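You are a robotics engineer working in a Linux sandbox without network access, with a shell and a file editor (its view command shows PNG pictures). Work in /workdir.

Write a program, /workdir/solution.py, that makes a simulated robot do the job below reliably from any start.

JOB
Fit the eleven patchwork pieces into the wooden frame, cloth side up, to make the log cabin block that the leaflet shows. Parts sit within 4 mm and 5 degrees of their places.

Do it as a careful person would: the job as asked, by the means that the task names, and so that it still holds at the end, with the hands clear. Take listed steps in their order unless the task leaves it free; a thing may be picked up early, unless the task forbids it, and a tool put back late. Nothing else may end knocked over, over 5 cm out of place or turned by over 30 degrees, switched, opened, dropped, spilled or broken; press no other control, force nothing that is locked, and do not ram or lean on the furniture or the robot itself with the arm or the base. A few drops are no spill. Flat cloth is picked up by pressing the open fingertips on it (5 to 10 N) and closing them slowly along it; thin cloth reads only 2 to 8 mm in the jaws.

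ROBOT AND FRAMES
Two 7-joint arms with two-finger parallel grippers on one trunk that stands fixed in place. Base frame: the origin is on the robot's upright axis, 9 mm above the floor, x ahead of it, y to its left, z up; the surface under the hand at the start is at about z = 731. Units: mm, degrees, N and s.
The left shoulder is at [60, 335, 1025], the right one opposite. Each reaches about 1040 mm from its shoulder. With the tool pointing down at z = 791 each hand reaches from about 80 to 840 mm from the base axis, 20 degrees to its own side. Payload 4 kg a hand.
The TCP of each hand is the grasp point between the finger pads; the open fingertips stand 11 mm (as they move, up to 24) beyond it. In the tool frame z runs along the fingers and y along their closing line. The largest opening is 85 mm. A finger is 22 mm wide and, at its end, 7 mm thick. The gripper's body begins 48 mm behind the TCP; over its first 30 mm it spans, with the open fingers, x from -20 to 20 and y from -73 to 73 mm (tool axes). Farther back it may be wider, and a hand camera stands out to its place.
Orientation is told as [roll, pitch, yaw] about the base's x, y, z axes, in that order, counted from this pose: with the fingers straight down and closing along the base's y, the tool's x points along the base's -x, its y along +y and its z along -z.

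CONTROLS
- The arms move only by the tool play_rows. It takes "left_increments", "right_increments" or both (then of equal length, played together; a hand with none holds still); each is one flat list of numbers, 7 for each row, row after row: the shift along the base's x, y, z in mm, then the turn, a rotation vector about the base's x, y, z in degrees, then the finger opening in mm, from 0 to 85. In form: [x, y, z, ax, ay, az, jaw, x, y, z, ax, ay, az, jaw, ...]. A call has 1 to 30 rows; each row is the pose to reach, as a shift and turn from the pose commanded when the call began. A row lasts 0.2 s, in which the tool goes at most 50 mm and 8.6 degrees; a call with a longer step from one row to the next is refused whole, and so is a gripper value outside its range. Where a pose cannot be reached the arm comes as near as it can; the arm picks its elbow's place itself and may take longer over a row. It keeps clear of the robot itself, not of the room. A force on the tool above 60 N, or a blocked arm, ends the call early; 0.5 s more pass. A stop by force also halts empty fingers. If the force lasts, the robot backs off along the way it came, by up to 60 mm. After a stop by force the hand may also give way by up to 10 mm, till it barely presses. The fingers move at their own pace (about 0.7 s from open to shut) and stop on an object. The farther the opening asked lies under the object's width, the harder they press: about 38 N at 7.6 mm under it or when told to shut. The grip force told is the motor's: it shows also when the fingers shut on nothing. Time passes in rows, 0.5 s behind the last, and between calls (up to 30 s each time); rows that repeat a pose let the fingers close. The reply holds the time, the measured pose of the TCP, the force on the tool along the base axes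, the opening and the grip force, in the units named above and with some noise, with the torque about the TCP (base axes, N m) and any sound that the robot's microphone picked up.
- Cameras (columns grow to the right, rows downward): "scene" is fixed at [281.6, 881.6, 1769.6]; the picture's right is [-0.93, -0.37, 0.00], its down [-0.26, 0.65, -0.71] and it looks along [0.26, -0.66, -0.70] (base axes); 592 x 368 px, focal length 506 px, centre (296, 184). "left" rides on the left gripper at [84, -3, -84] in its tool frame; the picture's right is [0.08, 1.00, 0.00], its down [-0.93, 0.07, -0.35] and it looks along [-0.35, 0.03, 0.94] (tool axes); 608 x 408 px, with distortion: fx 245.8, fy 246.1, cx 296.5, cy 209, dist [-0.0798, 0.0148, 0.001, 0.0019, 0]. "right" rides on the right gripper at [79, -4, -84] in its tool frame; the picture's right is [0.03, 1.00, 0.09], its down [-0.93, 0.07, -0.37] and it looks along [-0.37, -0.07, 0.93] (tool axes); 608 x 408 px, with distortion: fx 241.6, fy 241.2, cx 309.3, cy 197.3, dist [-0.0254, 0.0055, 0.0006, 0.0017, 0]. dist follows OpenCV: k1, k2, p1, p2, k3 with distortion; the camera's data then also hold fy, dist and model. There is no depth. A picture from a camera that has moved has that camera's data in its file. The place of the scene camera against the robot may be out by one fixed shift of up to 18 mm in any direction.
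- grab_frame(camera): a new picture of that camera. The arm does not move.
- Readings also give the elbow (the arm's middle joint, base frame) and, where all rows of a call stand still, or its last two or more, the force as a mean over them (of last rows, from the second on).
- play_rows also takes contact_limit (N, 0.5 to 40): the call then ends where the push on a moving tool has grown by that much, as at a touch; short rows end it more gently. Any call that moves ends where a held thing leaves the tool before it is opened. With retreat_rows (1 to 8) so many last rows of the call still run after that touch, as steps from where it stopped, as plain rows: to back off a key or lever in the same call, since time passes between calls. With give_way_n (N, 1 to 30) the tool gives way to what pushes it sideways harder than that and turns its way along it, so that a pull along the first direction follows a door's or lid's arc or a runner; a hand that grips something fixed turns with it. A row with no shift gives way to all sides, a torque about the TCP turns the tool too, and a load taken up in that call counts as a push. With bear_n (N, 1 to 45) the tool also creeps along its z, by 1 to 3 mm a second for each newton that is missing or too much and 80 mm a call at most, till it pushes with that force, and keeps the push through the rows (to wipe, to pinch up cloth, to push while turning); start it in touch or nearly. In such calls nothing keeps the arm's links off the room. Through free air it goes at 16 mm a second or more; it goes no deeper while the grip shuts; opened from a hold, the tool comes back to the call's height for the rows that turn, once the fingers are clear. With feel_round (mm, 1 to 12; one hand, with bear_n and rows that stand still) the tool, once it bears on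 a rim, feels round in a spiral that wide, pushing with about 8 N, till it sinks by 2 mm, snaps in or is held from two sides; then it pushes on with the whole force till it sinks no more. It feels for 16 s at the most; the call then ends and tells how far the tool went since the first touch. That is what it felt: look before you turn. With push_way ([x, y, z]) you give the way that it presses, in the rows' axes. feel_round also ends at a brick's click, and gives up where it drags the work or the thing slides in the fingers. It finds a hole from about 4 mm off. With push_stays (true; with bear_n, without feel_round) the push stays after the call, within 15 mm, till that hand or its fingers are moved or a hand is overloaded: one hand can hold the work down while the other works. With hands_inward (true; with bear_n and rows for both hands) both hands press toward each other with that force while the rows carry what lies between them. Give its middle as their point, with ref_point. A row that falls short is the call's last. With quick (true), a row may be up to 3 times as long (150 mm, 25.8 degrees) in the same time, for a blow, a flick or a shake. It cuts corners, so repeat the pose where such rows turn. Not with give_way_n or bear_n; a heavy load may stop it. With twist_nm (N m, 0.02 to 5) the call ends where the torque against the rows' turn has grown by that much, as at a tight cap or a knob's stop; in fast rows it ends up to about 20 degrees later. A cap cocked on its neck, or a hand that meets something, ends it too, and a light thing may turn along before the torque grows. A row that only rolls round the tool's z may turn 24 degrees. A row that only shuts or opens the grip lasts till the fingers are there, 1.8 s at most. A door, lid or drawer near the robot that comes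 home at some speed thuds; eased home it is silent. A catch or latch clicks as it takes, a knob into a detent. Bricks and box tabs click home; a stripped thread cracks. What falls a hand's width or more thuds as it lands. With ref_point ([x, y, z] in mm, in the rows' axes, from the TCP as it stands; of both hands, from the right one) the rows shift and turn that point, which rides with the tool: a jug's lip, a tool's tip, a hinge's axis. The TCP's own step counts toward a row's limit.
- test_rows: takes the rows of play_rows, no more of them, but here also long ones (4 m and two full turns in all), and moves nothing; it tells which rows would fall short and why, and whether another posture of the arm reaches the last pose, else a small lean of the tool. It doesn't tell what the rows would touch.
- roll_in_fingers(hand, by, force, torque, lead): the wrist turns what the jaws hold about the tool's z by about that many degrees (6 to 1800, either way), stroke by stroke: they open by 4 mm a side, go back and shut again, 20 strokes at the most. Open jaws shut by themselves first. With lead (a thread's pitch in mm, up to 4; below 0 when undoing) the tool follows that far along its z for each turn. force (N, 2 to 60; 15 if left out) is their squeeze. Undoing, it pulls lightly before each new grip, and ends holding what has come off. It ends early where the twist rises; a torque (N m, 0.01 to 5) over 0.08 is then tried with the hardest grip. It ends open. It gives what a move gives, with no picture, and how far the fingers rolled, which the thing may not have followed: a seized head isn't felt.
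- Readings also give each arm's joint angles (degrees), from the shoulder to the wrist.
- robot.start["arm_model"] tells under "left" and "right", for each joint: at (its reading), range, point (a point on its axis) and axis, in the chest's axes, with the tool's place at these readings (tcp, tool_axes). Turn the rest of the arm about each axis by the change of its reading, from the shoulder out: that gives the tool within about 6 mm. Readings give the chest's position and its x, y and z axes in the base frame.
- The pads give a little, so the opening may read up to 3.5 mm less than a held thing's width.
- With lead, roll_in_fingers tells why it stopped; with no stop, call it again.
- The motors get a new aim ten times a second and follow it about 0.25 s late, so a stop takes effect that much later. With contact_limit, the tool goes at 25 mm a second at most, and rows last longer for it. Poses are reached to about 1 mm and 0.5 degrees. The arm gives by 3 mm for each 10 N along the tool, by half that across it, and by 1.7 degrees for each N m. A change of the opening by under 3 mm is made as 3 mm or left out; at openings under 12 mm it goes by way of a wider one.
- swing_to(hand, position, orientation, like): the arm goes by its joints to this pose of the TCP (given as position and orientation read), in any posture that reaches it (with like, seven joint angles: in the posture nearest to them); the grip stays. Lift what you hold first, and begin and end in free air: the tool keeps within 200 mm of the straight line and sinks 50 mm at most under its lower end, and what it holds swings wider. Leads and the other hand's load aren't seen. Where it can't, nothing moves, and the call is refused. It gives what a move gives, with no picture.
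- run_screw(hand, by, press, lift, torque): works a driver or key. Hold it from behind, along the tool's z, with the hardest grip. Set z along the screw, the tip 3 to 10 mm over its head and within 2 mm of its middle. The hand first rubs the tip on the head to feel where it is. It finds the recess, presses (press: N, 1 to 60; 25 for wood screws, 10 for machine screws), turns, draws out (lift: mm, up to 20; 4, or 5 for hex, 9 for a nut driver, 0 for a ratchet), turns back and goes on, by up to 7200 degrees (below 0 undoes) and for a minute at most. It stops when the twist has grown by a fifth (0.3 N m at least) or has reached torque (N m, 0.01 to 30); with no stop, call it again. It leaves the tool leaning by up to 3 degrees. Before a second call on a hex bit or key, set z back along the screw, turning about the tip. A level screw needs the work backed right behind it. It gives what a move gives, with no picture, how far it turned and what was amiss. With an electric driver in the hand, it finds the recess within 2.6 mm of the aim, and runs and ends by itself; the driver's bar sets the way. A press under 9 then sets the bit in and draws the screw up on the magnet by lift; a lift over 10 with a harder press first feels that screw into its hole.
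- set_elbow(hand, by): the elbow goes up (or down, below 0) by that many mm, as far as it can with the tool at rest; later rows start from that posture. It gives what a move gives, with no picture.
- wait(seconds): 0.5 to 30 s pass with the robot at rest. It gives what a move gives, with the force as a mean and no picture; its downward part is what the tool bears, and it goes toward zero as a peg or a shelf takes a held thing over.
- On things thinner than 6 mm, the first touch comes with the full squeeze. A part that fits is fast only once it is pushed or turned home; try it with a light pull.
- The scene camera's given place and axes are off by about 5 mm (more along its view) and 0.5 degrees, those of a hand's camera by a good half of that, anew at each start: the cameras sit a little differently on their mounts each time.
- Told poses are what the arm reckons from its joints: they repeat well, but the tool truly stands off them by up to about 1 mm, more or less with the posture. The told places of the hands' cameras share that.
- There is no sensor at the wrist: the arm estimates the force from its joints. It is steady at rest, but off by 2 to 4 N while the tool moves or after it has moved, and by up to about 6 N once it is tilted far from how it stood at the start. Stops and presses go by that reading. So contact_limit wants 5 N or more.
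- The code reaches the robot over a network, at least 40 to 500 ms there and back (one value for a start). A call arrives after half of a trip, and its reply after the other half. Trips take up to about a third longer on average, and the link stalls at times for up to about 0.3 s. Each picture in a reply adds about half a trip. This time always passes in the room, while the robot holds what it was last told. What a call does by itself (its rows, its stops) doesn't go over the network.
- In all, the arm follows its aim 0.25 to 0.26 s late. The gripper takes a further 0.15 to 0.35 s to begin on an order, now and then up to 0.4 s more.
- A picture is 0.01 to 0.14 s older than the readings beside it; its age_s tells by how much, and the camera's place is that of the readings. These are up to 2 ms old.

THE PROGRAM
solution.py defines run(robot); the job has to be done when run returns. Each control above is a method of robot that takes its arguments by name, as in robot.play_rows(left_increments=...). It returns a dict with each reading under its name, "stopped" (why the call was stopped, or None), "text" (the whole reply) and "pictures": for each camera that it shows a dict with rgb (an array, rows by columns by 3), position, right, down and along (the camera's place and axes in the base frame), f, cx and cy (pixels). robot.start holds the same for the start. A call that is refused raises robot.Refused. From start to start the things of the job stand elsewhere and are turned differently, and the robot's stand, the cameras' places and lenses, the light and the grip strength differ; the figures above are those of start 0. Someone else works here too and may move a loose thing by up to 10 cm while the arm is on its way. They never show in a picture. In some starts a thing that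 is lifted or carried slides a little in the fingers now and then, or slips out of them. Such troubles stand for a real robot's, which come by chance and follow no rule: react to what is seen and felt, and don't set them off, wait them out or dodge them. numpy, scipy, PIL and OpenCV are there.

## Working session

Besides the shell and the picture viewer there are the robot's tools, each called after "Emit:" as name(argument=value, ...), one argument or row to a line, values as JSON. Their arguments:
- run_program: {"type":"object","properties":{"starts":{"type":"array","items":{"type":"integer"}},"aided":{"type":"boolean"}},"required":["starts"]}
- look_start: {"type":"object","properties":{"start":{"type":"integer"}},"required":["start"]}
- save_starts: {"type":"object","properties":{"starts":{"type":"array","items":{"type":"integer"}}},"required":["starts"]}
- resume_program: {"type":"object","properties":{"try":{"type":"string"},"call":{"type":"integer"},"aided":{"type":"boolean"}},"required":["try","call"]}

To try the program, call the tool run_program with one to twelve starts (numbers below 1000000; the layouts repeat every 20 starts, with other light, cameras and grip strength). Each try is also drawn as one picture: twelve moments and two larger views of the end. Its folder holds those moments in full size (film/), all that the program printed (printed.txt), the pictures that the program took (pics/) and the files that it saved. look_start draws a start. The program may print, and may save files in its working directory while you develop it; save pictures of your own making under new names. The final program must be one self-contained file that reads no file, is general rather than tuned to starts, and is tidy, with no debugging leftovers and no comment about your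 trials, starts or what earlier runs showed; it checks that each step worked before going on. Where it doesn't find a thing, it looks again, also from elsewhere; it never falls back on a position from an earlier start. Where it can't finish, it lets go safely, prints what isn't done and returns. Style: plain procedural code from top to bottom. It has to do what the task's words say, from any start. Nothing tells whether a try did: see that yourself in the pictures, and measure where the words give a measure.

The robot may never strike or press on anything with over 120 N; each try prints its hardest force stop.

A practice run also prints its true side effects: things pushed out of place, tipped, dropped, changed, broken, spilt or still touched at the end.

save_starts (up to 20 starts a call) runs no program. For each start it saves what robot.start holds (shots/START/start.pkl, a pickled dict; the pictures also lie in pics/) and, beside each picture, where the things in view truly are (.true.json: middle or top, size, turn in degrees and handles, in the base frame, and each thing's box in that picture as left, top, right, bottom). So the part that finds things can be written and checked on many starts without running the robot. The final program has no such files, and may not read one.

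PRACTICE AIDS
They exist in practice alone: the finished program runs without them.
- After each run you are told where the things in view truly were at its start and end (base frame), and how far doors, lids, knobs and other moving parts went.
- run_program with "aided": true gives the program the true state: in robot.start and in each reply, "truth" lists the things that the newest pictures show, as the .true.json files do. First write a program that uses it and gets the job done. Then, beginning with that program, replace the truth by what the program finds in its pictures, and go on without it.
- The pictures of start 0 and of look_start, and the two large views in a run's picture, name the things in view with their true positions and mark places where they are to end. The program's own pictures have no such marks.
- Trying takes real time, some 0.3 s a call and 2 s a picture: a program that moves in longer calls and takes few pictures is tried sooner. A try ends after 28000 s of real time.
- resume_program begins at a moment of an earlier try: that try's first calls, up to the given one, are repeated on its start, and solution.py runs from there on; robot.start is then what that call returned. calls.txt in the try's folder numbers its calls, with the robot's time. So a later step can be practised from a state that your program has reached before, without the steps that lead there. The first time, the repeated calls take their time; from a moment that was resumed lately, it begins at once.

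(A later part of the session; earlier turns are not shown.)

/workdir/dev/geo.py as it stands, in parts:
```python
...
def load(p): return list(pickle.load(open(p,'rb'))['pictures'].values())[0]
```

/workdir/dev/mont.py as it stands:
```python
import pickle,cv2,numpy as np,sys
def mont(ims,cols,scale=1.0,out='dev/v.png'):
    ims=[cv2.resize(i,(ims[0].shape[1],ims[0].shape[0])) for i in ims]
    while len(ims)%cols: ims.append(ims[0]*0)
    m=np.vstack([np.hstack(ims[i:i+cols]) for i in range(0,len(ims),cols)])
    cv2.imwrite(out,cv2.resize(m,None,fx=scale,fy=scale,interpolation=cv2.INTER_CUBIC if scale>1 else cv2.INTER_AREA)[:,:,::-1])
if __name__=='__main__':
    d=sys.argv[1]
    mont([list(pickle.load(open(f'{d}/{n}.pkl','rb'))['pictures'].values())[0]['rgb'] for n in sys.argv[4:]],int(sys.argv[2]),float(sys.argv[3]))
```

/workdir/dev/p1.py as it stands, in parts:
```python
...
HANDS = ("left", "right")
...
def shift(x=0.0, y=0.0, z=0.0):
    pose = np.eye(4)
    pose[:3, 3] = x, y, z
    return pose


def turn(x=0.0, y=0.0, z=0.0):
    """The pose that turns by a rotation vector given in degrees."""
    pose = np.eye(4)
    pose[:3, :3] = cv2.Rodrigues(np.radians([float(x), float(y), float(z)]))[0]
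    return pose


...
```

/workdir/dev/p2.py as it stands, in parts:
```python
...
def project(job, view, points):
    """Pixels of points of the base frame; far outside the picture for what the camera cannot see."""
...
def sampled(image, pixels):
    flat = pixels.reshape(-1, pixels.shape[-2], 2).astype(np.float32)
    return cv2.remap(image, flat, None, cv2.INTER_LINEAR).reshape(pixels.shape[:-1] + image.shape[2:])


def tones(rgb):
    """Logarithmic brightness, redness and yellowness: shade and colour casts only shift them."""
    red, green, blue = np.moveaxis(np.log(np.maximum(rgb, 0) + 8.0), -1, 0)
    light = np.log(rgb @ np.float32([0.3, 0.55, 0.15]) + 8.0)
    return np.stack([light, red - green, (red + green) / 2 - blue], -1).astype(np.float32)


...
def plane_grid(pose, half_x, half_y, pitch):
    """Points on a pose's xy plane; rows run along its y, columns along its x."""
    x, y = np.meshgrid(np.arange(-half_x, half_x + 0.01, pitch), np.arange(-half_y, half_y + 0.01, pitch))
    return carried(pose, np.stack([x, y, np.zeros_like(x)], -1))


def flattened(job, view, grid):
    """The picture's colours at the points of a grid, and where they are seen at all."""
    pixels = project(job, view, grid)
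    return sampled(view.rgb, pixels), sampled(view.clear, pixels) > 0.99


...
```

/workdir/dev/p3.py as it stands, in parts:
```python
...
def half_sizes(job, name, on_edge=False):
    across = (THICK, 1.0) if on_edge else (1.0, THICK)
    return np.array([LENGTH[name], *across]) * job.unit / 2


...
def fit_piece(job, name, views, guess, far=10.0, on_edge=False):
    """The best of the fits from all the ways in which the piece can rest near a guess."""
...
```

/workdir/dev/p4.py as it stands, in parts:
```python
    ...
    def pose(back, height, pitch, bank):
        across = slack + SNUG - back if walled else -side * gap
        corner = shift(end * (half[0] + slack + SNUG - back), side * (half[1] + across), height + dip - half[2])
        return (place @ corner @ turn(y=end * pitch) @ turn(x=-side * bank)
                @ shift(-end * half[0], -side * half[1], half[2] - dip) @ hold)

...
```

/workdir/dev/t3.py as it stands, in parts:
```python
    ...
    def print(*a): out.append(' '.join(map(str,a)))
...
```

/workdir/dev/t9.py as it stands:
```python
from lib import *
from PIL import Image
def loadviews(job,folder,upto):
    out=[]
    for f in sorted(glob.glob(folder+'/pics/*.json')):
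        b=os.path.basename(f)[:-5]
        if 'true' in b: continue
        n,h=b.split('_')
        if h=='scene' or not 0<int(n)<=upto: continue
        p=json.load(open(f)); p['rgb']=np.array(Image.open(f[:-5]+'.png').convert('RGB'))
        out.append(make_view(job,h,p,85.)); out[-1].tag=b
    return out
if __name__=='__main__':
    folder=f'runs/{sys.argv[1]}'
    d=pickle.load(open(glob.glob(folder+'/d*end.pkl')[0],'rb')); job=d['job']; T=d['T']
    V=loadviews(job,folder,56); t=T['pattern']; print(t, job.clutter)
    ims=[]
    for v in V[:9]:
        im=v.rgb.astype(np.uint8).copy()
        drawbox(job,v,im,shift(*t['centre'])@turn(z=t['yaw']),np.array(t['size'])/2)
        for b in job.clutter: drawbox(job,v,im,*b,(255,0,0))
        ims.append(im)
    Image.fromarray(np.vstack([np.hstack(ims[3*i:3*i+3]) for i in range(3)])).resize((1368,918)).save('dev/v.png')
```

Emit:
run_program(
  starts=[103,108,112,116,102,107,118,101],
)

```text
start 103: the program ran to its end; ended at 653 s after 364 calls; force stops 0; side effects: none; picture: runs/019_start103/film.png
truly, at the start (base frame, mm): red patchwork square middle [520.0, 150.0, 763.0], turned 178.0 degrees; cream patchwork square middle [504.0, -145.0, 763.0], turned -108.0 degrees; yellow patchwork strip middle [792.0, 334.0, 760.0], turned 108.0 degrees; green patchwork strip middle [678.0, -166.0, 763.0], turned -137.0 degrees; teal patchwork strip middle [765.0, 172.0, 763.0], turned 102.0 degrees; pink patchwork strip middle [777.0, -294.0, 763.0], turned 8.0 degrees; white patchwork strip middle [622.0, 244.0, 763.0], turned 45.0 degrees; blue patchwork strip middle [548.0, -238.0, 763.0], turned -173.0 degrees; purple patchwork strip middle [600.0, 359.0, 763.0], turned 5.0 degrees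; orange patchwork strip middle [657.0, -273.0, 763.0], turned 14.0 degrees; beige patchwork strip middle [643.0, -340.0, 763.0], turned -176.0 degrees; wooden block frame middle [625.0, 3.0, 762.0], turned -89.0 degrees; red-edged project board middle [625.0, 3.0, 750.0], turned -89.0 degrees
truly, at the end (base frame, mm): red patchwork square middle [640.0, 17.0, 768.0], turned -179.0 degrees; cream patchwork square middle [642.0, -16.0, 768.0], turned 1.0 degrees; yellow patchwork strip middle [609.0, -1.0, 768.0], turned -89.0 degrees; green patchwork strip middle [624.0, 49.0, 768.0], turned 1.0 degrees; teal patchwork strip middle [674.0, 17.0, 768.0], turned 91.0 degrees; pink patchwork strip middle [642.0, -48.0, 768.0], turned 1.0 degrees; white patchwork strip middle [577.0, -1.0, 768.0], turned 91.0 degrees; blue patchwork strip middle [623.0, 82.0, 768.0], turned -179.0 degrees; purple patchwork strip middle [707.0, 18.0, 768.0], turned -89.0 degrees; orange patchwork strip middle [644.0, -80.0, 768.0], turned 1.0 degrees; beige patchwork strip middle [545.0, -1.0, 768.0], turned -89.0 degrees; orange thread reel middle [396.0, 725.0, 764.0], turned -89.0 degrees; pattern binder middle [859.0, -506.0, 910.0], turned -88.0 degrees; case middle [603.0, 753.0, 773.0], turned -89.0 degrees; tomato pincushion middle [911.0, 440.0, 766.0]
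[86] bearings 0.74 32.04 missing ['teal'] 1
[154] not there any more orange 0.03 [0. 0. 1. 1. 1.] 
[160] sight orange right 0.12 [-1.2 11.2  0. ] True 
[476] indirect yellow grasp ('left', 10, 10) slide None
[487] set aside yellow [-12.8 171.5  31.8]
[588] confirm cream 0.66 0.87 [2.2 0.  0.  3.1] 
[599] corrected cream [ 0.7 -0.1 -0.   0.9]
{'leaflet': 0.85, 'second': 0.43, 'frame': 0.99, 'confirm': 0.85, 'colour': 1.0}
All eleven pieces are fitted.

start 108: the program ran to its end; ended at 581 s after 316 calls; force stops 0; side effects: none; picture: runs/019_start108/film.png
truly, at the start (base frame, mm): red patchwork square middle [486.0, 233.0, 753.0], turned -51.0 degrees; cream patchwork square middle [482.0, 31.0, 753.0], turned -44.0 degrees; yellow patchwork strip middle [642.0, -130.0, 753.0], turned -126.0 degrees; green patchwork strip middle [771.0, 364.0, 753.0], turned 34.0 degrees; teal patchwork strip middle [784.0, 207.0, 753.0], turned 96.0 degrees; pink patchwork strip middle [721.0, -159.0, 753.0], turned 161.0 degrees; white patchwork strip middle [506.0, -174.0, 753.0], turned 35.0 degrees; blue patchwork strip middle [661.0, 272.0, 753.0], turned -168.0 degrees; purple patchwork strip middle [664.0, -228.0, 753.0], turned -17.0 degrees; orange patchwork strip middle [655.0, 362.0, 753.0], turned 22.0 degrees; beige patchwork strip middle [697.0, -289.0, 753.0], turned -15.0 degrees; wooden block frame middle [643.0, 67.0, 752.0], turned -91.0 degrees; red-edged project board middle [643.0, 67.0, 740.0], turned -91.0 degrees; pattern binder middle [824.0, -450.0, 889.0], turned -88.0 degrees
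truly, at the end (base frame, mm): red patchwork square middle [657.0, 81.0, 758.0], turned -91.0 degrees; cream patchwork square middle [657.0, 48.0, 758.0], turned 0.0 degrees; yellow patchwork strip middle [625.0, 65.0, 758.0], turned -91.0 degrees; green patchwork strip middle [645.0, 113.0, 758.0], turned -1.0 degrees; teal patchwork strip middle [690.0, 80.0, 758.0], turned 89.0 degrees; pink patchwork strip middle [655.0, 17.0, 758.0], turned 179.0 degrees; white patchwork strip middle [595.0, 67.0, 758.0], turned 89.0 degrees; blue patchwork strip middle [645.0, 143.0, 758.0], turned 179.0 degrees; purple patchwork strip middle [721.0, 78.0, 758.0], turned -91.0 degrees; orange patchwork strip middle [656.0, -13.0, 758.0], turned -1.0 degrees; beige patchwork strip middle [564.0, 67.0, 758.0], turned 89.0 degrees; orange thread reel middle [467.0, 768.0, 754.0], turned -50.0 degrees; pattern binder middle [824.0, -450.0, 889.0], turned -88.0 degrees; case middle [651.0, 845.0, 764.0], turned -85.0 degrees
[87] bearings 0.79 30.81 missing [] 1
{'leaflet': 0.85, 'second': 0.43, 'frame': 1.0, 'confirm': 0.81, 'colour': 1.0}
All eleven pieces are fitted.

start 112: the program ran to its end; ended at 614 s after 318 calls; force stops 0; side effects: none; picture: runs/019_start112/film.png
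truly, at the start (base frame, mm): red patchwork square middle [571.0, 332.0, 751.0], turned 179.0 degrees; cream patchwork square middle [494.0, -96.0, 751.0], turned -33.0 degrees; yellow patchwork strip middle [775.0, 300.0, 751.0], turned 90.0 degrees; green patchwork strip middle [627.0, -194.0, 751.0], turned -142.0 degrees; teal patchwork strip middle [786.0, 182.0, 751.0], turned 35.0 degrees; pink patchwork strip middle [733.0, -250.0, 751.0], turned 171.0 degrees; white patchwork strip middle [657.0, 194.0, 751.0], turned -167.0 degrees; blue patchwork strip middle [522.0, -244.0, 751.0], turned 72.0 degrees; purple patchwork strip middle [596.0, 273.0, 751.0], turned 27.0 degrees; orange patchwork strip middle [674.0, -324.0, 751.0], turned 16.0 degrees; beige patchwork strip middle [752.0, -378.0, 751.0], turned -2.0 degrees; wooden block frame middle [650.0, -19.0, 750.0], turned -90.0 degrees; red-edged project board middle [650.0, -19.0, 739.0], turned -90.0 degrees; orange thread reel middle [435.0, 707.0, 753.0], turned -90.0 degrees
truly, at the end (base frame, mm): red patchwork square middle [662.0, -4.0, 756.0], turned -179.0 degrees; cream patchwork square middle [663.0, -35.0, 756.0], turned 90.0 degrees; yellow patchwork strip middle [631.0, -21.0, 756.0], turned 90.0 degrees; green patchwork strip middle [646.0, 28.0, 756.0], turned 0.0 degrees; teal patchwork strip middle [695.0, -5.0, 756.0], turned -90.0 degrees; pink patchwork strip middle [663.0, -67.0, 756.0], turned -180.0 degrees; white patchwork strip middle [600.0, -21.0, 756.0], turned -90.0 degrees; blue patchwork strip middle [647.0, 58.0, 756.0], turned -180.0 degrees; purple patchwork strip middle [726.0, -4.0, 756.0], turned -90.0 degrees; orange patchwork strip middle [664.0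, -98.0, 756.0], turned -180.0 degrees; beige patchwork strip middle [570.0, -20.0, 756.0], turned 90.0 degrees; orange thread reel middle [435.0, 707.0, 753.0], turned -90.0 degrees; pattern binder middle [865.0, -528.0, 895.0], turned -110.0 degrees; case middle [643.0, 731.0, 761.0], turned -90.0 degrees
[86] bearings 0.78 30.88 missing [] 1
{'leaflet': 0.86, 'second': 0.43, 'frame': 0.99, 'confirm': 0.89, 'colour': 1.0}
All eleven pieces are fitted.

start 116: the program ran to its end; ended at 664 s after 352 calls; force stops 0; side effects: none; picture: runs/019_start116/film.png
truly, at the start (base frame, mm): red patchwork square middle [572.0, -49.0, 765.0], turned 150.0 degrees; cream patchwork square middle [559.0, 17.0, 765.0], turned 145.0 degrees; yellow patchwork strip middle [773.0, 394.0, 765.0], turned -85.0 degrees; green patchwork strip middle [816.0, -36.0, 765.0], turned -7.0 degrees; teal patchwork strip middle [781.0, 309.0, 765.0], turned -166.0 degrees; pink patchwork strip middle [826.0, -98.0, 765.0], turned 6.0 degrees; white patchwork strip middle [643.0, 362.0, 765.0], turned 177.0 degrees; blue patchwork strip middle [582.0, -158.0, 765.0], turned 112.0 degrees; purple patchwork strip middle [592.0, 445.0, 765.0], turned 37.0 degrees; orange patchwork strip middle [763.0, -178.0, 765.0], turned 176.0 degrees; beige patchwork strip middle [785.0, -246.0, 765.0], turned -157.0 degrees
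truly, at the end (base frame, mm): red patchwork square middle [701.0, 136.0, 770.0], turned 101.0 degrees; cream patchwork square middle [707.0, 103.0, 770.0], turned 100.0 degrees; yellow patchwork strip middle [671.0, 113.0, 770.0], turned -80.0 degrees; green patchwork strip middle [679.0, 167.0, 770.0], turned 10.0 degrees; teal patchwork strip middle [734.0, 142.0, 770.0], turned -80.0 degrees; pink patchwork strip middle [713.0, 71.0, 770.0], turned 10.0 degrees; white patchwork strip middle [639.0, 108.0, 770.0], turned 100.0 degrees; blue patchwork strip middle [673.0, 198.0, 770.0], turned -170.0 degrees; purple patchwork strip middle [766.0, 148.0, 770.0], turned 100.0 degrees; orange patchwork strip middle [720.0, 39.0, 770.0], turned -170.0 degrees; beige patchwork strip middle [608.0, 103.0, 770.0], turned -80.0 degrees; case middle [549.0, 854.0, 775.0], turned -80.0 degrees
[86] bearings 0.86 32.57 missing [] 1
[427] bad opening green 20.8
[436] sight green right 0.0 [ 21.5 -18.2   0. ] True 
[588] confirm cream 0.34 0.85 [ 1.6  0.2 -0.   3.5] 
[599] corrected cream [ 2.   0.6 -0.   0.2]
{'leaflet': 0.89, 'second': 0.45, 'frame': 0.99, 'confirm': 0.68, 'colour': 1.0}
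All eleven pieces are fitted.

start 102: the program ran to its end; ended at 6185 s after 1693 calls; force stops 0; side effects: none; picture: runs/019_start102/film.png
truly, at the start (base frame, mm): red patchwork square middle [532.0, -345.0, 757.0], turned -137.0 degrees; cream patchwork square middle [587.0, 37.0, 757.0], turned -129.0 degrees; yellow patchwork strip middle [670.0, -286.0, 757.0], turned 22.0 degrees; green patchwork strip middle [721.0, 176.0, 757.0], turned -23.0 degrees; teal patchwork strip middle [765.0, -315.0, 757.0], turned -164.0 degrees; pink patchwork strip middle [839.0, 120.0, 757.0], turned -151.0 degrees; white patchwork strip middle [544.0, -251.0, 757.0], turned 49.0 degrees; blue patchwork strip middle [881.0, 249.0, 757.0], turned -85.0 degrees; purple patchwork strip middle [692.0, -383.0, 757.0], turned 1.0 degrees; orange patchwork strip middle [723.0, 225.0, 757.0], turned 161.0 degrees; beige patchwork strip middle [759.0, -483.0, 756.0], turned 26.0 degrees; pattern binder middle [828.0, -627.0, 911.0], turned -91.0 degrees; wooden block frame middle [718.0, -84.0, 756.0], turned -100.0 degrees; red-edged project board middle [718.0, -84.0, 744.0], turned -100.0 degrees
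truly, at the end (base frame, mm): red patchwork square middle [532.0, -345.0, 757.0], turned -137.0 degrees; cream patchwork square middle [729.0, -103.0, 762.0], turned -100.0 degrees; yellow patchwork strip middle [701.0, -82.0, 762.0], turned 80.0 degrees; green patchwork strip middle [725.0, -36.0, 762.0], turned -10.0 degrees; teal patchwork strip middle [768.0, -78.0, 762.0], turned -100.0 degrees; pink patchwork strip middle [724.0, -134.0, 762.0], turned 170.0 degrees; white patchwork strip middle [670.0, -77.0, 762.0], turned 80.0 degrees; blue patchwork strip middle [732.0, -6.0, 762.0], turned -10.0 degrees; purple patchwork strip middle [799.0, -82.0, 762.0], turned 80.0 degrees; orange patchwork strip middle [719.0, -165.0, 762.0], turned 170.0 degrees; beige patchwork strip middle [639.0, -70.0, 762.0], turned 80.0 degrees; orange thread reel middle [631.0, 668.0, 758.0], turned -100.0 degrees; pattern binder middle [828.0, -627.0, 911.0], turned -91.0 degrees
1.9 -343.7  756.6] 0.47 
[2948] doubtful red [ 523.3 -338.1  756.6] 0.24 
[3037] doubtful red [ 532.1 -343.7  756.6] 0.46 
[3095] doubtful red [ 529.3 -344.1  756.6] 0.16 
Trouble: the red piece was not found
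[3181] doubtful red [ 532.  -343.7  756.6] 0.47 
[3267] doubtful red [ 532.4 -344.5  756.6] 0.45 
[3357] doubtful red [ 532.3 -343.7  756.6] 0.42 
[3412] doubtful red [ 532.3 -343.8  756.6] 0.47 
Trouble: the red piece was not found
[3501] doubtful red [ 532.  -343.8  756.6] 0.46 
[3591] doubtful red [ 532.1 -343.8  756.6] 0.45 
[3682] doubtful red [ 532.1 -343.6  756.6] 0.43 
[3740] doubtful red [ 532.2 -344.4  756.6] 0.45 
Trouble: the red piece was not found
[3847] doubtful red [ 532.1 -343.6  756.6] 0.46 
[3901] doubtful red [ 532.  -343.9  756.6] 0.46 
[3992] doubtful red [ 532.1 -343.7  756.6] 0.48 
[4085] doubtful red [ 532.1 -343.6  756.6] 0.46 
[4139] doubtful red [ 532.2 -343.7  756.6] 0.45 
Trouble: the red piece was not found
[4228] doubtful red [ 532.  -343.7  756.6] 0.47 
[4319] doubtful red [ 532.2 -343.8  756.6] 0.48 
[4410] doubtful red [ 532.3 -343.6  756.6] 0.44 
[4464] doubtful red [ 532.4 -343.8  756.6] 0.48 
Trouble: the red piece was not found
[4550] doubtful red [ 532.1 -343.8  756.6] 0.44 
[4637] doubtful red [ 532.  -343.6  756.6] 0.46 
[4727] doubtful red [ 532.  -343.7  756.6] 0.44 
[4780] doubtful red [ 532.3 -343.8  756.6] 0.47 
Trouble: the red piece was not found
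[4863] doubtful red [ 532.3 -344.3  756.6] 0.44 
[4950] doubtful red [ 532.2 -343.9  756.6] 0.43 
[5040] doubtful red [ 532.1 -343.7  756.6] 0.42 
[5099] doubtful red [ 531.9 -343.7  756.6] 0.44 
Trouble: the red piece was not found
[5185] doubtful red [ 532.  -343.9  756.6] 0.47 
[5275] doubtful red [ 532.1 -343.9  756.6] 0.47 
[5367] doubtful red [ 532.1 -343.7  756.6] 0.43 
[5422] doubtful red [ 532.3 -343.9  756.6] 0.48 
Trouble: the red piece was not found
[5531] doubtful red [ 532.  -343.8  756.6] 0.45 
[5584] doubtful red [ 531.9 -343.7  756.6] 0.46 
[5674] doubtful red [ 532.  -343.8  756.6] 0.46 
[5762] doubtful red [ 532.3 -344.4  756.6] 0.46 
[5817] doubtful red [ 532.4 -344.3  756.6] 0.46 
Trouble: the red piece was not found
[5900] doubtful red [ 532.1 -344.3  756.6] 0.44 
[5989] doubtful red [ 532.  -343.8  756.6] 0.44 
[6081] doubtful red [ 532.  -343.7  756.6] 0.46 
[6142] doubtful red [ 531.9 -343.8  756.6] 0.47 
Trouble: the red piece was not found
{'leaflet': 0.85, 'second': 0.42, 'frame': 1.0, 'confirm': 0.74, 'colour': 1.0}
Not fitted: red

start 107: the program ran to its end; ended at 795 s after 376 calls; force stops 0; side effects: none; picture: runs/019_start107/film.png
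truly, at the start (base frame, mm): red patchwork square middle [510.0, 118.0, 762.0], turned 34.0 degrees; cream patchwork square middle [526.0, 288.0, 762.0], turned -104.0 degrees; yellow patchwork strip middle [741.0, -116.0, 762.0], turned -22.0 degrees; green patchwork strip middle [813.0, 379.0, 762.0], turned 4.0 degrees; teal patchwork strip middle [728.0, 217.0, 762.0], turned -172.0 degrees; pink patchwork strip middle [848.0, -204.0, 759.0], turned 86.0 degrees; white patchwork strip middle [646.0, 353.0, 762.0], turned 4.0 degrees; blue patchwork strip middle [538.0, -179.0, 762.0], turned 90.0 degrees; purple patchwork strip middle [697.0, -194.0, 762.0], turned -37.0 degrees; orange patchwork strip middle [825.0, 459.0, 758.0], turned 151.0 degrees; beige patchwork strip middle [654.0, -325.0, 760.0], turned 163.0 degrees; wooden block frame middle [669.0, 68.0, 761.0], turned -89.0 degrees; red-edged project board middle [669.0, 68.0, 749.0], turned -89.0 degrees
truly, at the end (base frame, mm): red patchwork square middle [684.0, 82.0, 767.0], turned 1.0 degrees; cream patchwork square middle [684.0, 51.0, 767.0], turned -179.0 degrees; yellow patchwork strip middle [652.0, 66.0, 767.0], turned 91.0 degrees; green patchwork strip middle [668.0, 115.0, 767.0], turned 1.0 degrees; teal patchwork strip middle [717.0, 85.0, 767.0], turned 91.0 degrees; pink patchwork strip middle [685.0, 19.0, 767.0], turned -179.0 degrees; white patchwork strip middle [621.0, 66.0, 767.0], turned -89.0 degrees; blue patchwork strip middle [668.0, 147.0, 767.0], turned 1.0 degrees; purple patchwork strip middle [748.0, 84.0, 767.0], turned 91.0 degrees; orange patchwork strip middle [687.0, -12.0, 767.0], turned -179.0 degrees; beige patchwork strip middle [590.0, 66.0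, 767.0], turned 91.0 degrees; pattern binder middle [910.0, -428.0, 914.0], turned -85.0 degrees
[95] bearings 0.79 31.4 missing [] 2
[115] indirect beige grasp ('right', 0, 0) slide None
[135] set aside beige [ -32.3 -350.    27.5]
[204] indirect orange grasp ('left', -10, 14) slide ('left', 1, array([-13.9, -25.2]))
[462] indirect pink grasp None slide ('right', 3, array([-31.3,   2. ]))
[482] indirect pink grasp ('right', 10, 6) slide None
[494] set aside pink [ -75.3 -179.1   29.5]
{'leaflet': 0.9, 'second': 0.44, 'frame': 0.99, 'confirm': 0.81, 'colour': 1.0}
All eleven pieces are fitted.

start 118: the program ran to its end; ended at 87 s after 54 calls; force stops 0; side effects: none; picture: runs/019_start118/film.png
truly, at the start (base frame, mm): red patchwork square middle [548.0, -180.0, 751.0], turned 128.0 degrees; cream patchwork square middle [540.0, 302.0, 751.0], turned -84.0 degrees; yellow patchwork strip middle [834.0, -105.0, 751.0], turned -80.0 degrees; green patchwork strip middle [780.0, 330.0, 751.0], turned -100.0 degrees; teal patchwork strip middle [777.0, -229.0, 751.0], turned -178.0 degrees; pink patchwork strip middle [667.0, 136.0, 751.0], turned 36.0 degrees; white patchwork strip middle [669.0, 207.0, 751.0], turned 23.0 degrees; blue patchwork strip middle [562.0, -276.0, 751.0], turned -12.0 degrees; purple patchwork strip middle [610.0, 324.0, 751.0], turned 133.0 degrees; orange patchwork strip middle [742.0, -306.0, 751.0], turned -176.0 degrees; beige patchwork strip middle [736.0, -358.0, 751.0], turned -172.0 degrees; wooden block frame middle [684.0, -22.0, 750.0], turned -84.0 degrees; red-edged project board middle [684.0, -22.0, 738.0], turned -84.0 degrees
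truly, at the end (base frame, mm): red patchwork square middle [548.0, -180.0, 751.0], turned 128.0 degrees; cream patchwork square middle [540.0, 302.0, 751.0], turned -84.0 degrees; yellow patchwork strip middle [834.0, -105.0, 751.0], turned -80.0 degrees; green patchwork strip middle [780.0, 330.0, 751.0], turned -100.0 degrees; teal patchwork strip middle [777.0, -229.0, 751.0], turned -178.0 degrees; pink patchwork strip middle [667.0, 136.0, 751.0], turned 36.0 degrees; white patchwork strip middle [669.0, 207.0, 751.0], turned 23.0 degrees; blue patchwork strip middle [562.0, -276.0, 751.0], turned -12.0 degrees; purple patchwork strip middle [610.0, 324.0, 751.0], turned 133.0 degrees; orange patchwork strip middle [742.0, -306.0, 751.0], turned -176.0 degrees; beige patchwork strip middle [736.0, -358.0, 751.0], turned -172.0 degrees; orange thread reel middle [398.0, 679.0, 751.0], turned -84.0 degrees; case middle [602.0, 724.0, 758.0], turned -84.0 degrees
[72] PLAY right [-13.4  -8.9 -35.3] [ -5.2 -11.    0.2] [175.4, -70.3, 101.0, 66.0, 77.2, 74.2, 120.8] [0.0, 0.2, 0.1] 
[72] PLAY right [-12.3  -9.3 -34.8] [ -4.8 -10.7   0.1] [175.3, -74.9, 92.0, 65.1, 85.1, 80.8, 120.2] [0.7, 1.2, -0.2] 
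Trouble: the right hand did not arrive (it fell short)
[73] PLAY right [  50.3    2.  -166.1] [ -4.9 -11.8   0.9] [175.3, -73.9, 93.2, 65.3, 83.8, 80.3, 120.2] [-0.4, 0.7, -0.8] 
[74] PLAY right [  49.3    1.1 -163.2] [ -4.9 -11.7   0.9] [175.3, -72.9, 94.5, 65.2, 82.3, 79.6, 120.5] [-1.1, 1.0, -1.4] 
Trouble: the right hand did not arrive (it fell short)
[75] PLAY right [  48.5    0.4 -159. ] [ -5.  -11.3   1.3] [175.4, -72.6, 94.2, 64.6, 81.7, 80.2, 120.6] [0.1, 0.0, -0.2] 
[76] PLAY right [  48.    -1.8 -155. ] [ -4.9 -11.3   1.3] [175.1, -72.2, 94.1, 64.7, 81.5, 80.5, 120.7] [1.0, 0.0, 0.3] 
Trouble: the right hand did not arrive (it fell short)

Not fitted: beige, orange, purple, blue, white, pink, teal, green, yellow, cream, red

start 101: the program ran to its end; ended at 71 s after 33 calls; force stops 0; side effects: none; picture: runs/019_start101/film.png
truly, at the start (base frame, mm): red patchwork square middle [548.0, 298.0, 758.0], turned 119.0 degrees; cream patchwork square middle [505.0, -24.0, 758.0], turned -167.0 degrees; yellow patchwork strip middle [790.0, 240.0, 758.0], turned 52.0 degrees; green patchwork strip middle [639.0, -266.0, 758.0], turned -41.0 degrees; teal patchwork strip middle [709.0, 113.0, 758.0], turned 178.0 degrees; pink patchwork strip middle [766.0, -310.0, 758.0], turned -74.0 degrees; white patchwork strip middle [672.0, 172.0, 758.0], turned -173.0 degrees; blue patchwork strip middle [636.0, -421.0, 758.0], turned -143.0 degrees; purple patchwork strip middle [618.0, -320.0, 758.0], turned -20.0 degrees; orange patchwork strip middle [466.0, -189.0, 757.0], turned 129.0 degrees; beige patchwork strip middle [668.0, 318.0, 758.0], turned -122.0 degrees; wooden block frame middle [655.0, -52.0, 757.0], turned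 -94.0 degrees; red-edged project board middle [655.0, -52.0, 746.0], turned -94.0 degrees
truly, at the end (base frame, mm): red patchwork square middle [548.0, 298.0, 758.0], turned 119.0 degrees; cream patchwork square middle [505.0, -24.0, 758.0], turned -167.0 degrees; yellow patchwork strip middle [790.0, 240.0, 758.0], turned 52.0 degrees; green patchwork strip middle [639.0, -266.0, 758.0], turned -41.0 degrees; teal patchwork strip middle [709.0, 113.0, 758.0], turned 178.0 degrees; pink patchwork strip middle [766.0, -310.0, 758.0], turned -74.0 degrees; white patchwork strip middle [672.0, 172.0, 758.0], turned -173.0 degrees; blue patchwork strip middle [636.0, -421.0, 758.0], turned -143.0 degrees; purple patchwork strip middle [618.0, -320.0, 758.0], turned -20.0 degrees; orange patchwork strip middle [466.0, -189.0, 757.0], turned 129.0 degrees; beige patchwork strip middle [668.0, 318.0, 758.0], turned -122.0 degrees; pattern binder middle [815.0, -592.0, 899.0], turned -87.0 degrees; orange thread reel middle [476.0, 696.0, 761.0], turned -101.0 degrees; case middle [695.0, 737.0, 768.0], turned -94.0 degrees
[54] PLAY left [-10.9  27.1   3.6] [ -0.7   1.  -12.2] [175.4, -74.5, 91.5, 76.6, 86.2, 78.2, 96.5] [1.1, -0.4, 0.9] 
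[55] PLAY left [-15.4  41.2   5.8] [ -0.9   1.5 -18.2] [175.3, -75.2, 90.4, 76.6, 87.2, 79.0, 96.9] [1.0, -0.8, 0.8] 
Trouble: the left hand did not arrive (it fell short)
[56] PLAY left [  13.7  -30.7 -169. ] [  9.8 -13.  -12.4] [175.0, -74.8, 90.2, 76.6, 86.8, 79.2, 97.1] [1.0, -1.1, 0.0] 
[57] PLAY left [  14.1  -28.9 -164. ] [  9.3 -12.8 -12.3] [175.2, -74.3, 90.1, 75.8, 86.3, 80.0, 97.8] [1.7, -0.1, 0.1] 
Trouble: the left hand did not arrive (it fell short)
[58] PLAY left [  15.   -27.8 -159.7] [  9.1 -12.3 -12.4] [175.5, -74.0, 89.9, 74.5, 85.4, 80.9, 98.8] [0.6, 0.1, 0.6] 
[59] PLAY left [  13.9  -24.7 -152. ] [  8.8 -11.8 -11.9] [175.3, -73.4, 89.4, 73.9, 84.3, 81.8, 100.1] [1.8, -0.8, 0.5] 
Trouble: the left hand did not arrive (it fell short)

Not fitted: beige, orange, purple, blue, white, pink, teal, green, yellow, cream, red
```

Emit:
save_starts(
  starts=[101,118,102,120,121,122,123,124,125,126,127,128,129,130,131,132,133,134,135,136],
)

```text
shots/101: start.pkl, pics/000_scene.true.json, pics/000_right.true.json, pics/000_left.true.json
shots/118: start.pkl, pics/000_scene.true.json, pics/000_right.true.json, pics/000_left.true.json
shots/102: start.pkl, pics/000_scene.true.json, pics/000_right.true.json, pics/000_left.true.json
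shots/120: start.pkl, pics/000_scene.true.json, pics/000_right.true.json, pics/000_left.true.json
shots/121: start.pkl, pics/000_scene.true.json, pics/000_right.true.json, pics/000_left.true.json
shots/122: start.pkl, pics/000_scene.true.json, pics/000_right.true.json, pics/000_left.true.json
shots/123: start.pkl, pics/000_scene.true.json, pics/000_right.true.json, pics/000_left.true.json
shots/124: start.pkl, pics/000_scene.true.json, pics/000_right.true.json, pics/000_left.true.json
shots/125: start.pkl, pics/000_scene.true.json, pics/000_right.true.json, pics/000_left.true.json
shots/126: start.pkl, pics/000_scene.true.json, pics/000_right.true.json, pics/000_left.true.json
shots/127: start.pkl, pics/000_scene.true.json, pics/000_right.true.json, pics/000_left.true.json
shots/128: start.pkl, pics/000_scene.true.json, pics/000_right.true.json, pics/000_left.true.json
shots/129: start.pkl, pics/000_scene.true.json, pics/000_right.true.json, pics/000_left.true.json
shots/130: start.pkl, pics/000_scene.true.json, pics/000_right.true.json, pics/000_left.true.json
shots/131: start.pkl, pics/000_scene.true.json, pics/000_right.true.json, pics/000_left.true.json
shots/132: start.pkl, pics/000_scene.true.json, pics/000_right.true.json, pics/000_left.true.json
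shots/133: start.pkl, pics/000_scene.true.json, pics/000_right.true.json, pics/000_left.true.json
shots/134: start.pkl, pics/000_scene.true.json, pics/000_right.true.json, pics/000_left.true.json
shots/135: start.pkl, pics/000_scene.true.json, pics/000_right.true.json, pics/000_left.true.json
shots/136: start.pkl, pics/000_scene.true.json, pics/000_right.true.json, pics/000_left.true.json
```

```bash
cd /workdir && export OMP_NUM_THREADS=1; cat > dev/t14.py <<'E'
from lib import *
np.set_printoptions(precision=0)
J=[]
for f in sorted(glob.glob('shots/*/start.pkl'),key=lambda f:int(f.split('/')[1])):
    s=pickle.load(open(f,'rb')); n=f.split('/')[1]
    for h in HANDS:
        j=np.array(s[h+'_joint angles']); J.append(j)
        if j[1]<12 or abs(j[0])>50 or n in('101','118'): print(n,h,j,np.array(s[h+'_position']),np.array(s[h+'_elbow']))
J=np.array(J); print(J.min(0),J.max(0)); print(s['arm_model']['left']['range'])
for r,h in (('019_start118','right'),('019_start101','left')):
    d=pickle.load(open(glob.glob(f'runs/{r}/d*end.pkl')[0],'rb'))
    for e in [e for e in d['trail'] if e[1]==h][:14]: print(round(e[0]),len(e[2]),np.array(e[4]),np.array(e[5]),e[8][:3,3])
E
python3 dev/t14.py
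```

```text
41 left [134. -45.  79.  89.  45.  99. 128.] [ 462.  286. 1069.] [ 273.  532. 1326.]
42 left [ 55.  24.  10.  79.  -4.  78. 135.] [ 375.  -27. 1032.] [ 162.  194. 1410.]
56 left [-59.  32. -93.  89.  32.  93. 147.] [ 421.  344. 1095.] [ 161.  521. 1386.]
58 right [ -96.   44. -116.   78.   44.  117.  175.] [ 292. -588. 1170.] [  16. -616. 1331.]
101 left [119. -31.  88.  96.  32.  85. 146.] [ 432.  330. 1056.] [ 175.  511. 1387.]
101 right [  3.  34. -37.  74.  20.  79. 141.] [ 528. -127. 1010.] [ 290. -325. 1377.]
118 left [ -3.  31. -36.  83.  18.  71. 145.] [516. 172. 980.] [ 273.  347. 1387.]
118 right [ 80. -44.  60.  80.  43. 117. 175.] [ 292. -588. 1170.] [  16. -615. 1331.]
123 left [114. -32.  83.  96.  32.  88. 147.] [ 418.  347. 1071.] [ 158.  524. 1386.]
125 right [ -41.    5.    6.   95.   -0.   80. -133.] [ 301. -579. 1078.] [  84. -358. 1444.]
[ -96.  -45. -116.   68.  -32.   70. -161.] [134.  44.  88.  96.  45. 117. 175.]
[[-175.0, 175.0], [-126.0, 126.0], [-175.0, 175.0], [2.0, 145.0], [-175.0, 175.0], [-117.0, 117.0], [-175.0, 175.0]]
2 1 [ 82. -42.  61.  82.  40. 115. 171.] [  30. -604. 1342.] [ 308. -556. 1170.]
4 1 [ 82. -36.  65.  83.  35. 110. 172.] [  34. -572. 1368.] [ 324. -524. 1170.]
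5 1 [ 85. -34.  66.  84.  32. 108. 168.] [  50. -559. 1378.] [ 340. -492. 1170.]
7 1 [ 82. -30.  70.  84.  29. 105. 171.] [  42. -535. 1392.] [ 341. -490. 1168.]
9 1 [ 82. -29.  71.  85.  28. 103. 167.] [  43. -529. 1395.] [ 345. -485. 1162.]
11 1 [ 81. -25.  75.  87.  24.  99. 164.] [  42. -502. 1409.] [ 351. -478. 1152.]
13 1 [ 77. -17.  82.  88.  16.  94. 167.] [  45. -444. 1430.] [ 357. -470. 1144.]
17 12 [120. -15. 119. 100.  13.  73.  79.] [ 123. -410. 1433.] [ 425. -382. 1036.]
19 1 [126. -15. 124. 100.  13.  72.  72.] [ 133. -405. 1433.] [ 430. -373. 1027.]
24 16 [149. -29. 139. 102.  22.  58. -19.] [ 239. -419. 1395.] [ 490. -328.  920.]
29 8 [134. -32. 140.  99.  23.  58.  -2.] [ 223. -474. 1385.] [ 490. -459.  911.]
69 30 [174. -64. 113.  72.  70.  62. 118.] [ 435. -352. 1215.] [689. -43. 866.]
70 2 [175. -64. 113.  72.  70.  62. 119.] [ 436. -349. 1213.] [691. -40. 866.]
72 6 [175. -70. 101.  66.  77.  74. 121.] [ 454. -349. 1172.] [695. -38. 874.]
9 30 [151. -28. 142. 102.  20.  57. -17.] [ 238.  411. 1397.] [490. 328. 919.]
10 1 [151. -28. 142. 102.  20.  57. -17.] [ 239.  411. 1397.] [490. 328. 919.]
14 5 [144. -29. 140. 102.  21.  57. -11.] [ 230.  435. 1395.] [489. 376. 918.]
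54 30 [175. -74.  92.  77.  86.  78.  96.] [ 463.  351. 1143.] [639.  -0. 867.]
55 6 [175. -75.  90.  77.  87.  79.  97.] [ 465.  351. 1139.] [640.  -0. 867.]
56 9 [175. -75.  90.  77.  87.  79.  97.] [ 464.  353. 1141.] [640.   2. 872.]
57 9 [175. -74.  90.  76.  86.  80.  98.] [ 463.  352. 1145.] [641.   4. 876.]
58 9 [176. -74.  90.  74.  85.  81.  99.] [ 462.  350. 1147.] [642.   5. 881.]
59 9 [175. -73.  89.  74.  84.  82. 100.] [ 461.  351. 1151.] [641.   8. 888.]
62 9 [161. -70.  88.  87.  77.  84.  50.] [ 435.  446. 1177.] [596. 118. 898.]
69 21 [146. -28. 144. 101.  20.  57. -10.] [ 231.  425. 1398.] [490. 375. 918.]
```

```bash
cd /workdir && export OMP_NUM_THREADS=1; head -12 runs/019_start102/printed.txt; cat > dev/t15.py <<'E'
from t9 import *
d=pickle.load(open(glob.glob(f'runs/019_start102/d*end.pkl')[0],'rb')); job=d['job']
V=loadviews(job,'runs/019_start102',80); print(job.grey)
P=shift(532,-345,756.6)@turn(z=-137); half=half_sizes(job,'red'); ims=[]
for v in V:
    c=project(job,v,P[:3,3])
    if sampled(v.clear,c[None])[0]>.5 and np.linalg.norm(v.told[:3,3]-P[:3,3])<340:
        f=fit_piece(job,'red',[v],P); rgb,seen=flattened(job,v,plane_grid(f.pose@shift(z=half[2]),12,12,2))
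        print(v.tag,round(f.conviction,2),job.why,rgb.mean((0,1)),tones(rgb.mean((0,1)))-job.grey[v.hand])
        c=c.astype(int); im=np.pad(v.rgb,((70,70),(70,70),(0,0))).astype(np.uint8); ims.append(im[c[1]:c[1]+140,c[0]:c[0]+140])
mont(ims,5,2)
E
python3 dev/t15.py
```

```text
[103] bearings 0.85 31.38 missing ['red'] 2
[138] doubtful red [ 532.2 -343.8  756.6] 0.48 
[150] indirect beige grasp ('right', 5, 4) slide None
[162] set aside beige [-100.5 -361.8   19.6]
[353] indirect blue grasp None slide ('left', 4, array([-31.3,  -2.9]))
[379] indirect blue grasp ('left', 10, 7) slide None
[394] set aside blue [-51.  179.1  31. ]
[483] stopped going down white [1.1 0.4 7.9]
[491] sight white right 0.18 [21.2 -0.5  0. ] True 
[507] doubtful red [ 531.6 -344.7  756.6] 0.47 
[873] doubtful red [ 532.3 -344.4  756.6] 0.46 
[954] doubtful red [ 532.5 -343.9  756.6] 0.48 
{'left': array([0.  , 0.09, 0.06], dtype=float32), 'right': array([ 0.  , -0.08,  0.02], dtype=float32)}
050_right 0.55 (array([0.97, 0.98, 0.96, 0.99]), array([0.57], dtype=float32)) [119.97  36.11  18.24] [4.2  1.14 1.03]
060_right 0.54 (array([0.94, 0.97, 0.96, 0.93]), array([0.57], dtype=float32)) [107.48  31.19  15.17] [4.09 1.16 1.04]
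062_right 0.47 (array([0.96, 0.96, 0.79, 0.98]), array([0.53], dtype=float32)) [115.19  33.57  16.39] [4.15 1.16 1.05]
066_right 0.47 (array([0.87, 0.77, 0.86, 0.96]), array([0.57], dtype=float32)) [121.09  35.84  17.89] [4.2  1.15 1.04]
071_right 0.36 (array([0.77, 0.95, 1.  , 0.35]), array([0.57], dtype=float32)) [109.19  32.66  16.49] [4.11 1.13 1.01]
```

View /workdir/dev/v.png

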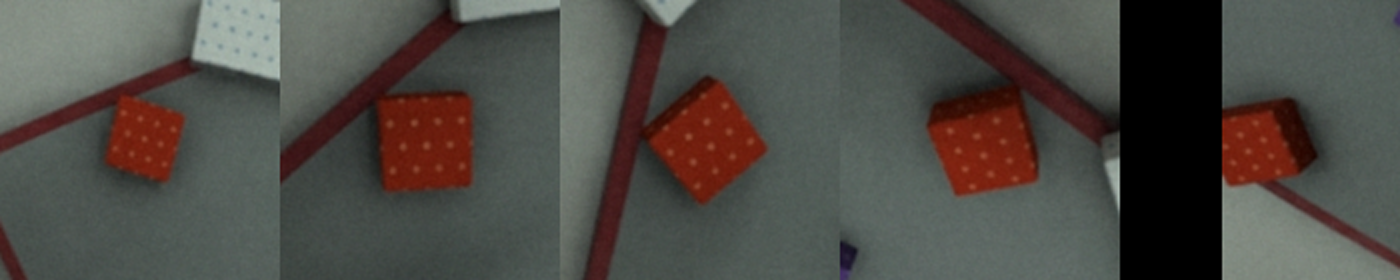

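Emit:
save_starts(
  starts=[140,141,142,143,144,145,146,147,148,149,150,151,152,153,154,155,156,157,158,159],
)

```text
shots/140: start.pkl, pics/000_scene.true.json, pics/000_right.true.json, pics/000_left.true.json
shots/141: start.pkl, pics/000_scene.true.json, pics/000_right.true.json, pics/000_left.true.json
shots/142: start.pkl, pics/000_scene.true.json, pics/000_right.true.json, pics/000_left.true.json
shots/143: start.pkl, pics/000_scene.true.json, pics/000_right.true.json, pics/000_left.true.json
shots/144: start.pkl, pics/000_scene.true.json, pics/000_right.true.json, pics/000_left.true.json
shots/145: start.pkl, pics/000_scene.true.json, pics/000_right.true.json, pics/000_left.true.json
shots/146: start.pkl, pics/000_scene.true.json, pics/000_right.true.json, pics/000_left.true.json
shots/147: start.pkl, pics/000_scene.true.json, pics/000_right.true.json, pics/000_left.true.json
shots/148: start.pkl, pics/000_scene.true.json, pics/000_right.true.json, pics/000_left.true.json
shots/149: start.pkl, pics/000_scene.true.json, pics/000_right.true.json, pics/000_left.true.json
shots/150: start.pkl, pics/000_scene.true.json, pics/000_right.true.json, pics/000_left.true.json
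shots/151: start.pkl, pics/000_scene.true.json, pics/000_right.true.json, pics/000_left.true.json
shots/152: start.pkl, pics/000_scene.true.json, pics/000_right.true.json, pics/000_left.true.json
shots/153: start.pkl, pics/000_scene.true.json, pics/000_right.true.json, pics/000_left.true.json
shots/154: start.pkl, pics/000_scene.true.json, pics/000_right.true.json, pics/000_left.true.json
shots/155: start.pkl, pics/000_scene.true.json, pics/000_right.true.json, pics/000_left.true.json
shots/156: start.pkl, pics/000_scene.true.json, pics/000_right.true.json, pics/000_left.true.json
shots/157: start.pkl, pics/000_scene.true.json, pics/000_right.true.json, pics/000_left.true.json
shots/158: start.pkl, pics/000_scene.true.json, pics/000_right.true.json, pics/000_left.true.json
shots/159: start.pkl, pics/000_scene.true.json, pics/000_right.true.json, pics/000_left.true.json
```

Emit:
save_starts(
  starts=[160,161,162,163,164,165,166,167,168,169,170,171,172,173,174,175,176,177,178,179],
)

```text
shots/160: start.pkl, pics/000_scene.true.json, pics/000_right.true.json, pics/000_left.true.json
shots/161: start.pkl, pics/000_scene.true.json, pics/000_right.true.json, pics/000_left.true.json
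shots/162: start.pkl, pics/000_scene.true.json, pics/000_right.true.json, pics/000_left.true.json
shots/163: start.pkl, pics/000_scene.true.json, pics/000_right.true.json, pics/000_left.true.json
shots/164: start.pkl, pics/000_scene.true.json, pics/000_right.true.json, pics/000_left.true.json
shots/165: start.pkl, pics/000_scene.true.json, pics/000_right.true.json, pics/000_left.true.json
shots/166: start.pkl, pics/000_scene.true.json, pics/000_right.true.json, pics/000_left.true.json
shots/167: start.pkl, pics/000_scene.true.json, pics/000_right.true.json, pics/000_left.true.json
shots/168: start.pkl, pics/000_scene.true.json, pics/000_right.true.json, pics/000_left.true.json
shots/169: start.pkl, pics/000_scene.true.json, pics/000_right.true.json, pics/000_left.true.json
shots/170: start.pkl, pics/000_scene.true.json, pics/000_right.true.json, pics/000_left.true.json
shots/171: start.pkl, pics/000_scene.true.json, pics/000_right.true.json, pics/000_left.true.json
shots/172: start.pkl, pics/000_scene.true.json, pics/000_right.true.json, pics/000_left.true.json
shots/173: start.pkl, pics/000_scene.true.json, pics/000_right.true.json, pics/000_left.true.json
shots/174: start.pkl, pics/000_scene.true.json, pics/000_right.true.json, pics/000_left.true.json
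shots/175: start.pkl, pics/000_scene.true.json, pics/000_right.true.json, pics/000_left.true.json
shots/176: start.pkl, pics/000_scene.true.json, pics/000_right.true.json, pics/000_left.true.json
shots/177: start.pkl, pics/000_scene.true.json, pics/000_right.true.json, pics/000_left.true.json
shots/178: start.pkl, pics/000_scene.true.json, pics/000_right.true.json, pics/000_left.true.json
shots/179: start.pkl, pics/000_scene.true.json, pics/000_right.true.json, pics/000_left.true.json
```

Emit:
save_starts(
  starts=[180,181,182,183,184,185,186,187,188,189,190,191,192,193,194,195,196,197,198,199],
)

```text
shots/180: start.pkl, pics/000_scene.true.json, pics/000_right.true.json, pics/000_left.true.json
shots/181: start.pkl, pics/000_scene.true.json, pics/000_right.true.json, pics/000_left.true.json
shots/182: start.pkl, pics/000_scene.true.json, pics/000_right.true.json, pics/000_left.true.json
shots/183: start.pkl, pics/000_scene.true.json, pics/000_right.true.json, pics/000_left.true.json
shots/184: start.pkl, pics/000_scene.true.json, pics/000_right.true.json, pics/000_left.true.json
shots/185: start.pkl, pics/000_scene.true.json, pics/000_right.true.json, pics/000_left.true.json
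shots/186: start.pkl, pics/000_scene.true.json, pics/000_right.true.json, pics/000_left.true.json
shots/187: start.pkl, pics/000_scene.true.json, pics/000_right.true.json, pics/000_left.true.json
shots/188: start.pkl, pics/000_scene.true.json, pics/000_right.true.json, pics/000_left.true.json
shots/189: start.pkl, pics/000_scene.true.json, pics/000_right.true.json, pics/000_left.true.json
shots/190: start.pkl, pics/000_scene.true.json, pics/000_right.true.json, pics/000_left.true.json
shots/191: start.pkl, pics/000_scene.true.json, pics/000_right.true.json, pics/000_left.true.json
shots/192: start.pkl, pics/000_scene.true.json, pics/000_right.true.json, pics/000_left.true.json
shots/193: start.pkl, pics/000_scene.true.json, pics/000_right.true.json, pics/000_left.true.json
shots/194: start.pkl, pics/000_scene.true.json, pics/000_right.true.json, pics/000_left.true.json
shots/195: start.pkl, pics/000_scene.true.json, pics/000_right.true.json, pics/000_left.true.json
shots/196: start.pkl, pics/000_scene.true.json, pics/000_right.true.json, pics/000_left.true.json
shots/197: start.pkl, pics/000_scene.true.json, pics/000_right.true.json, pics/000_left.true.json
shots/198: start.pkl, pics/000_scene.true.json, pics/000_right.true.json, pics/000_left.true.json
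shots/199: start.pkl, pics/000_scene.true.json, pics/000_right.true.json, pics/000_left.true.json
```

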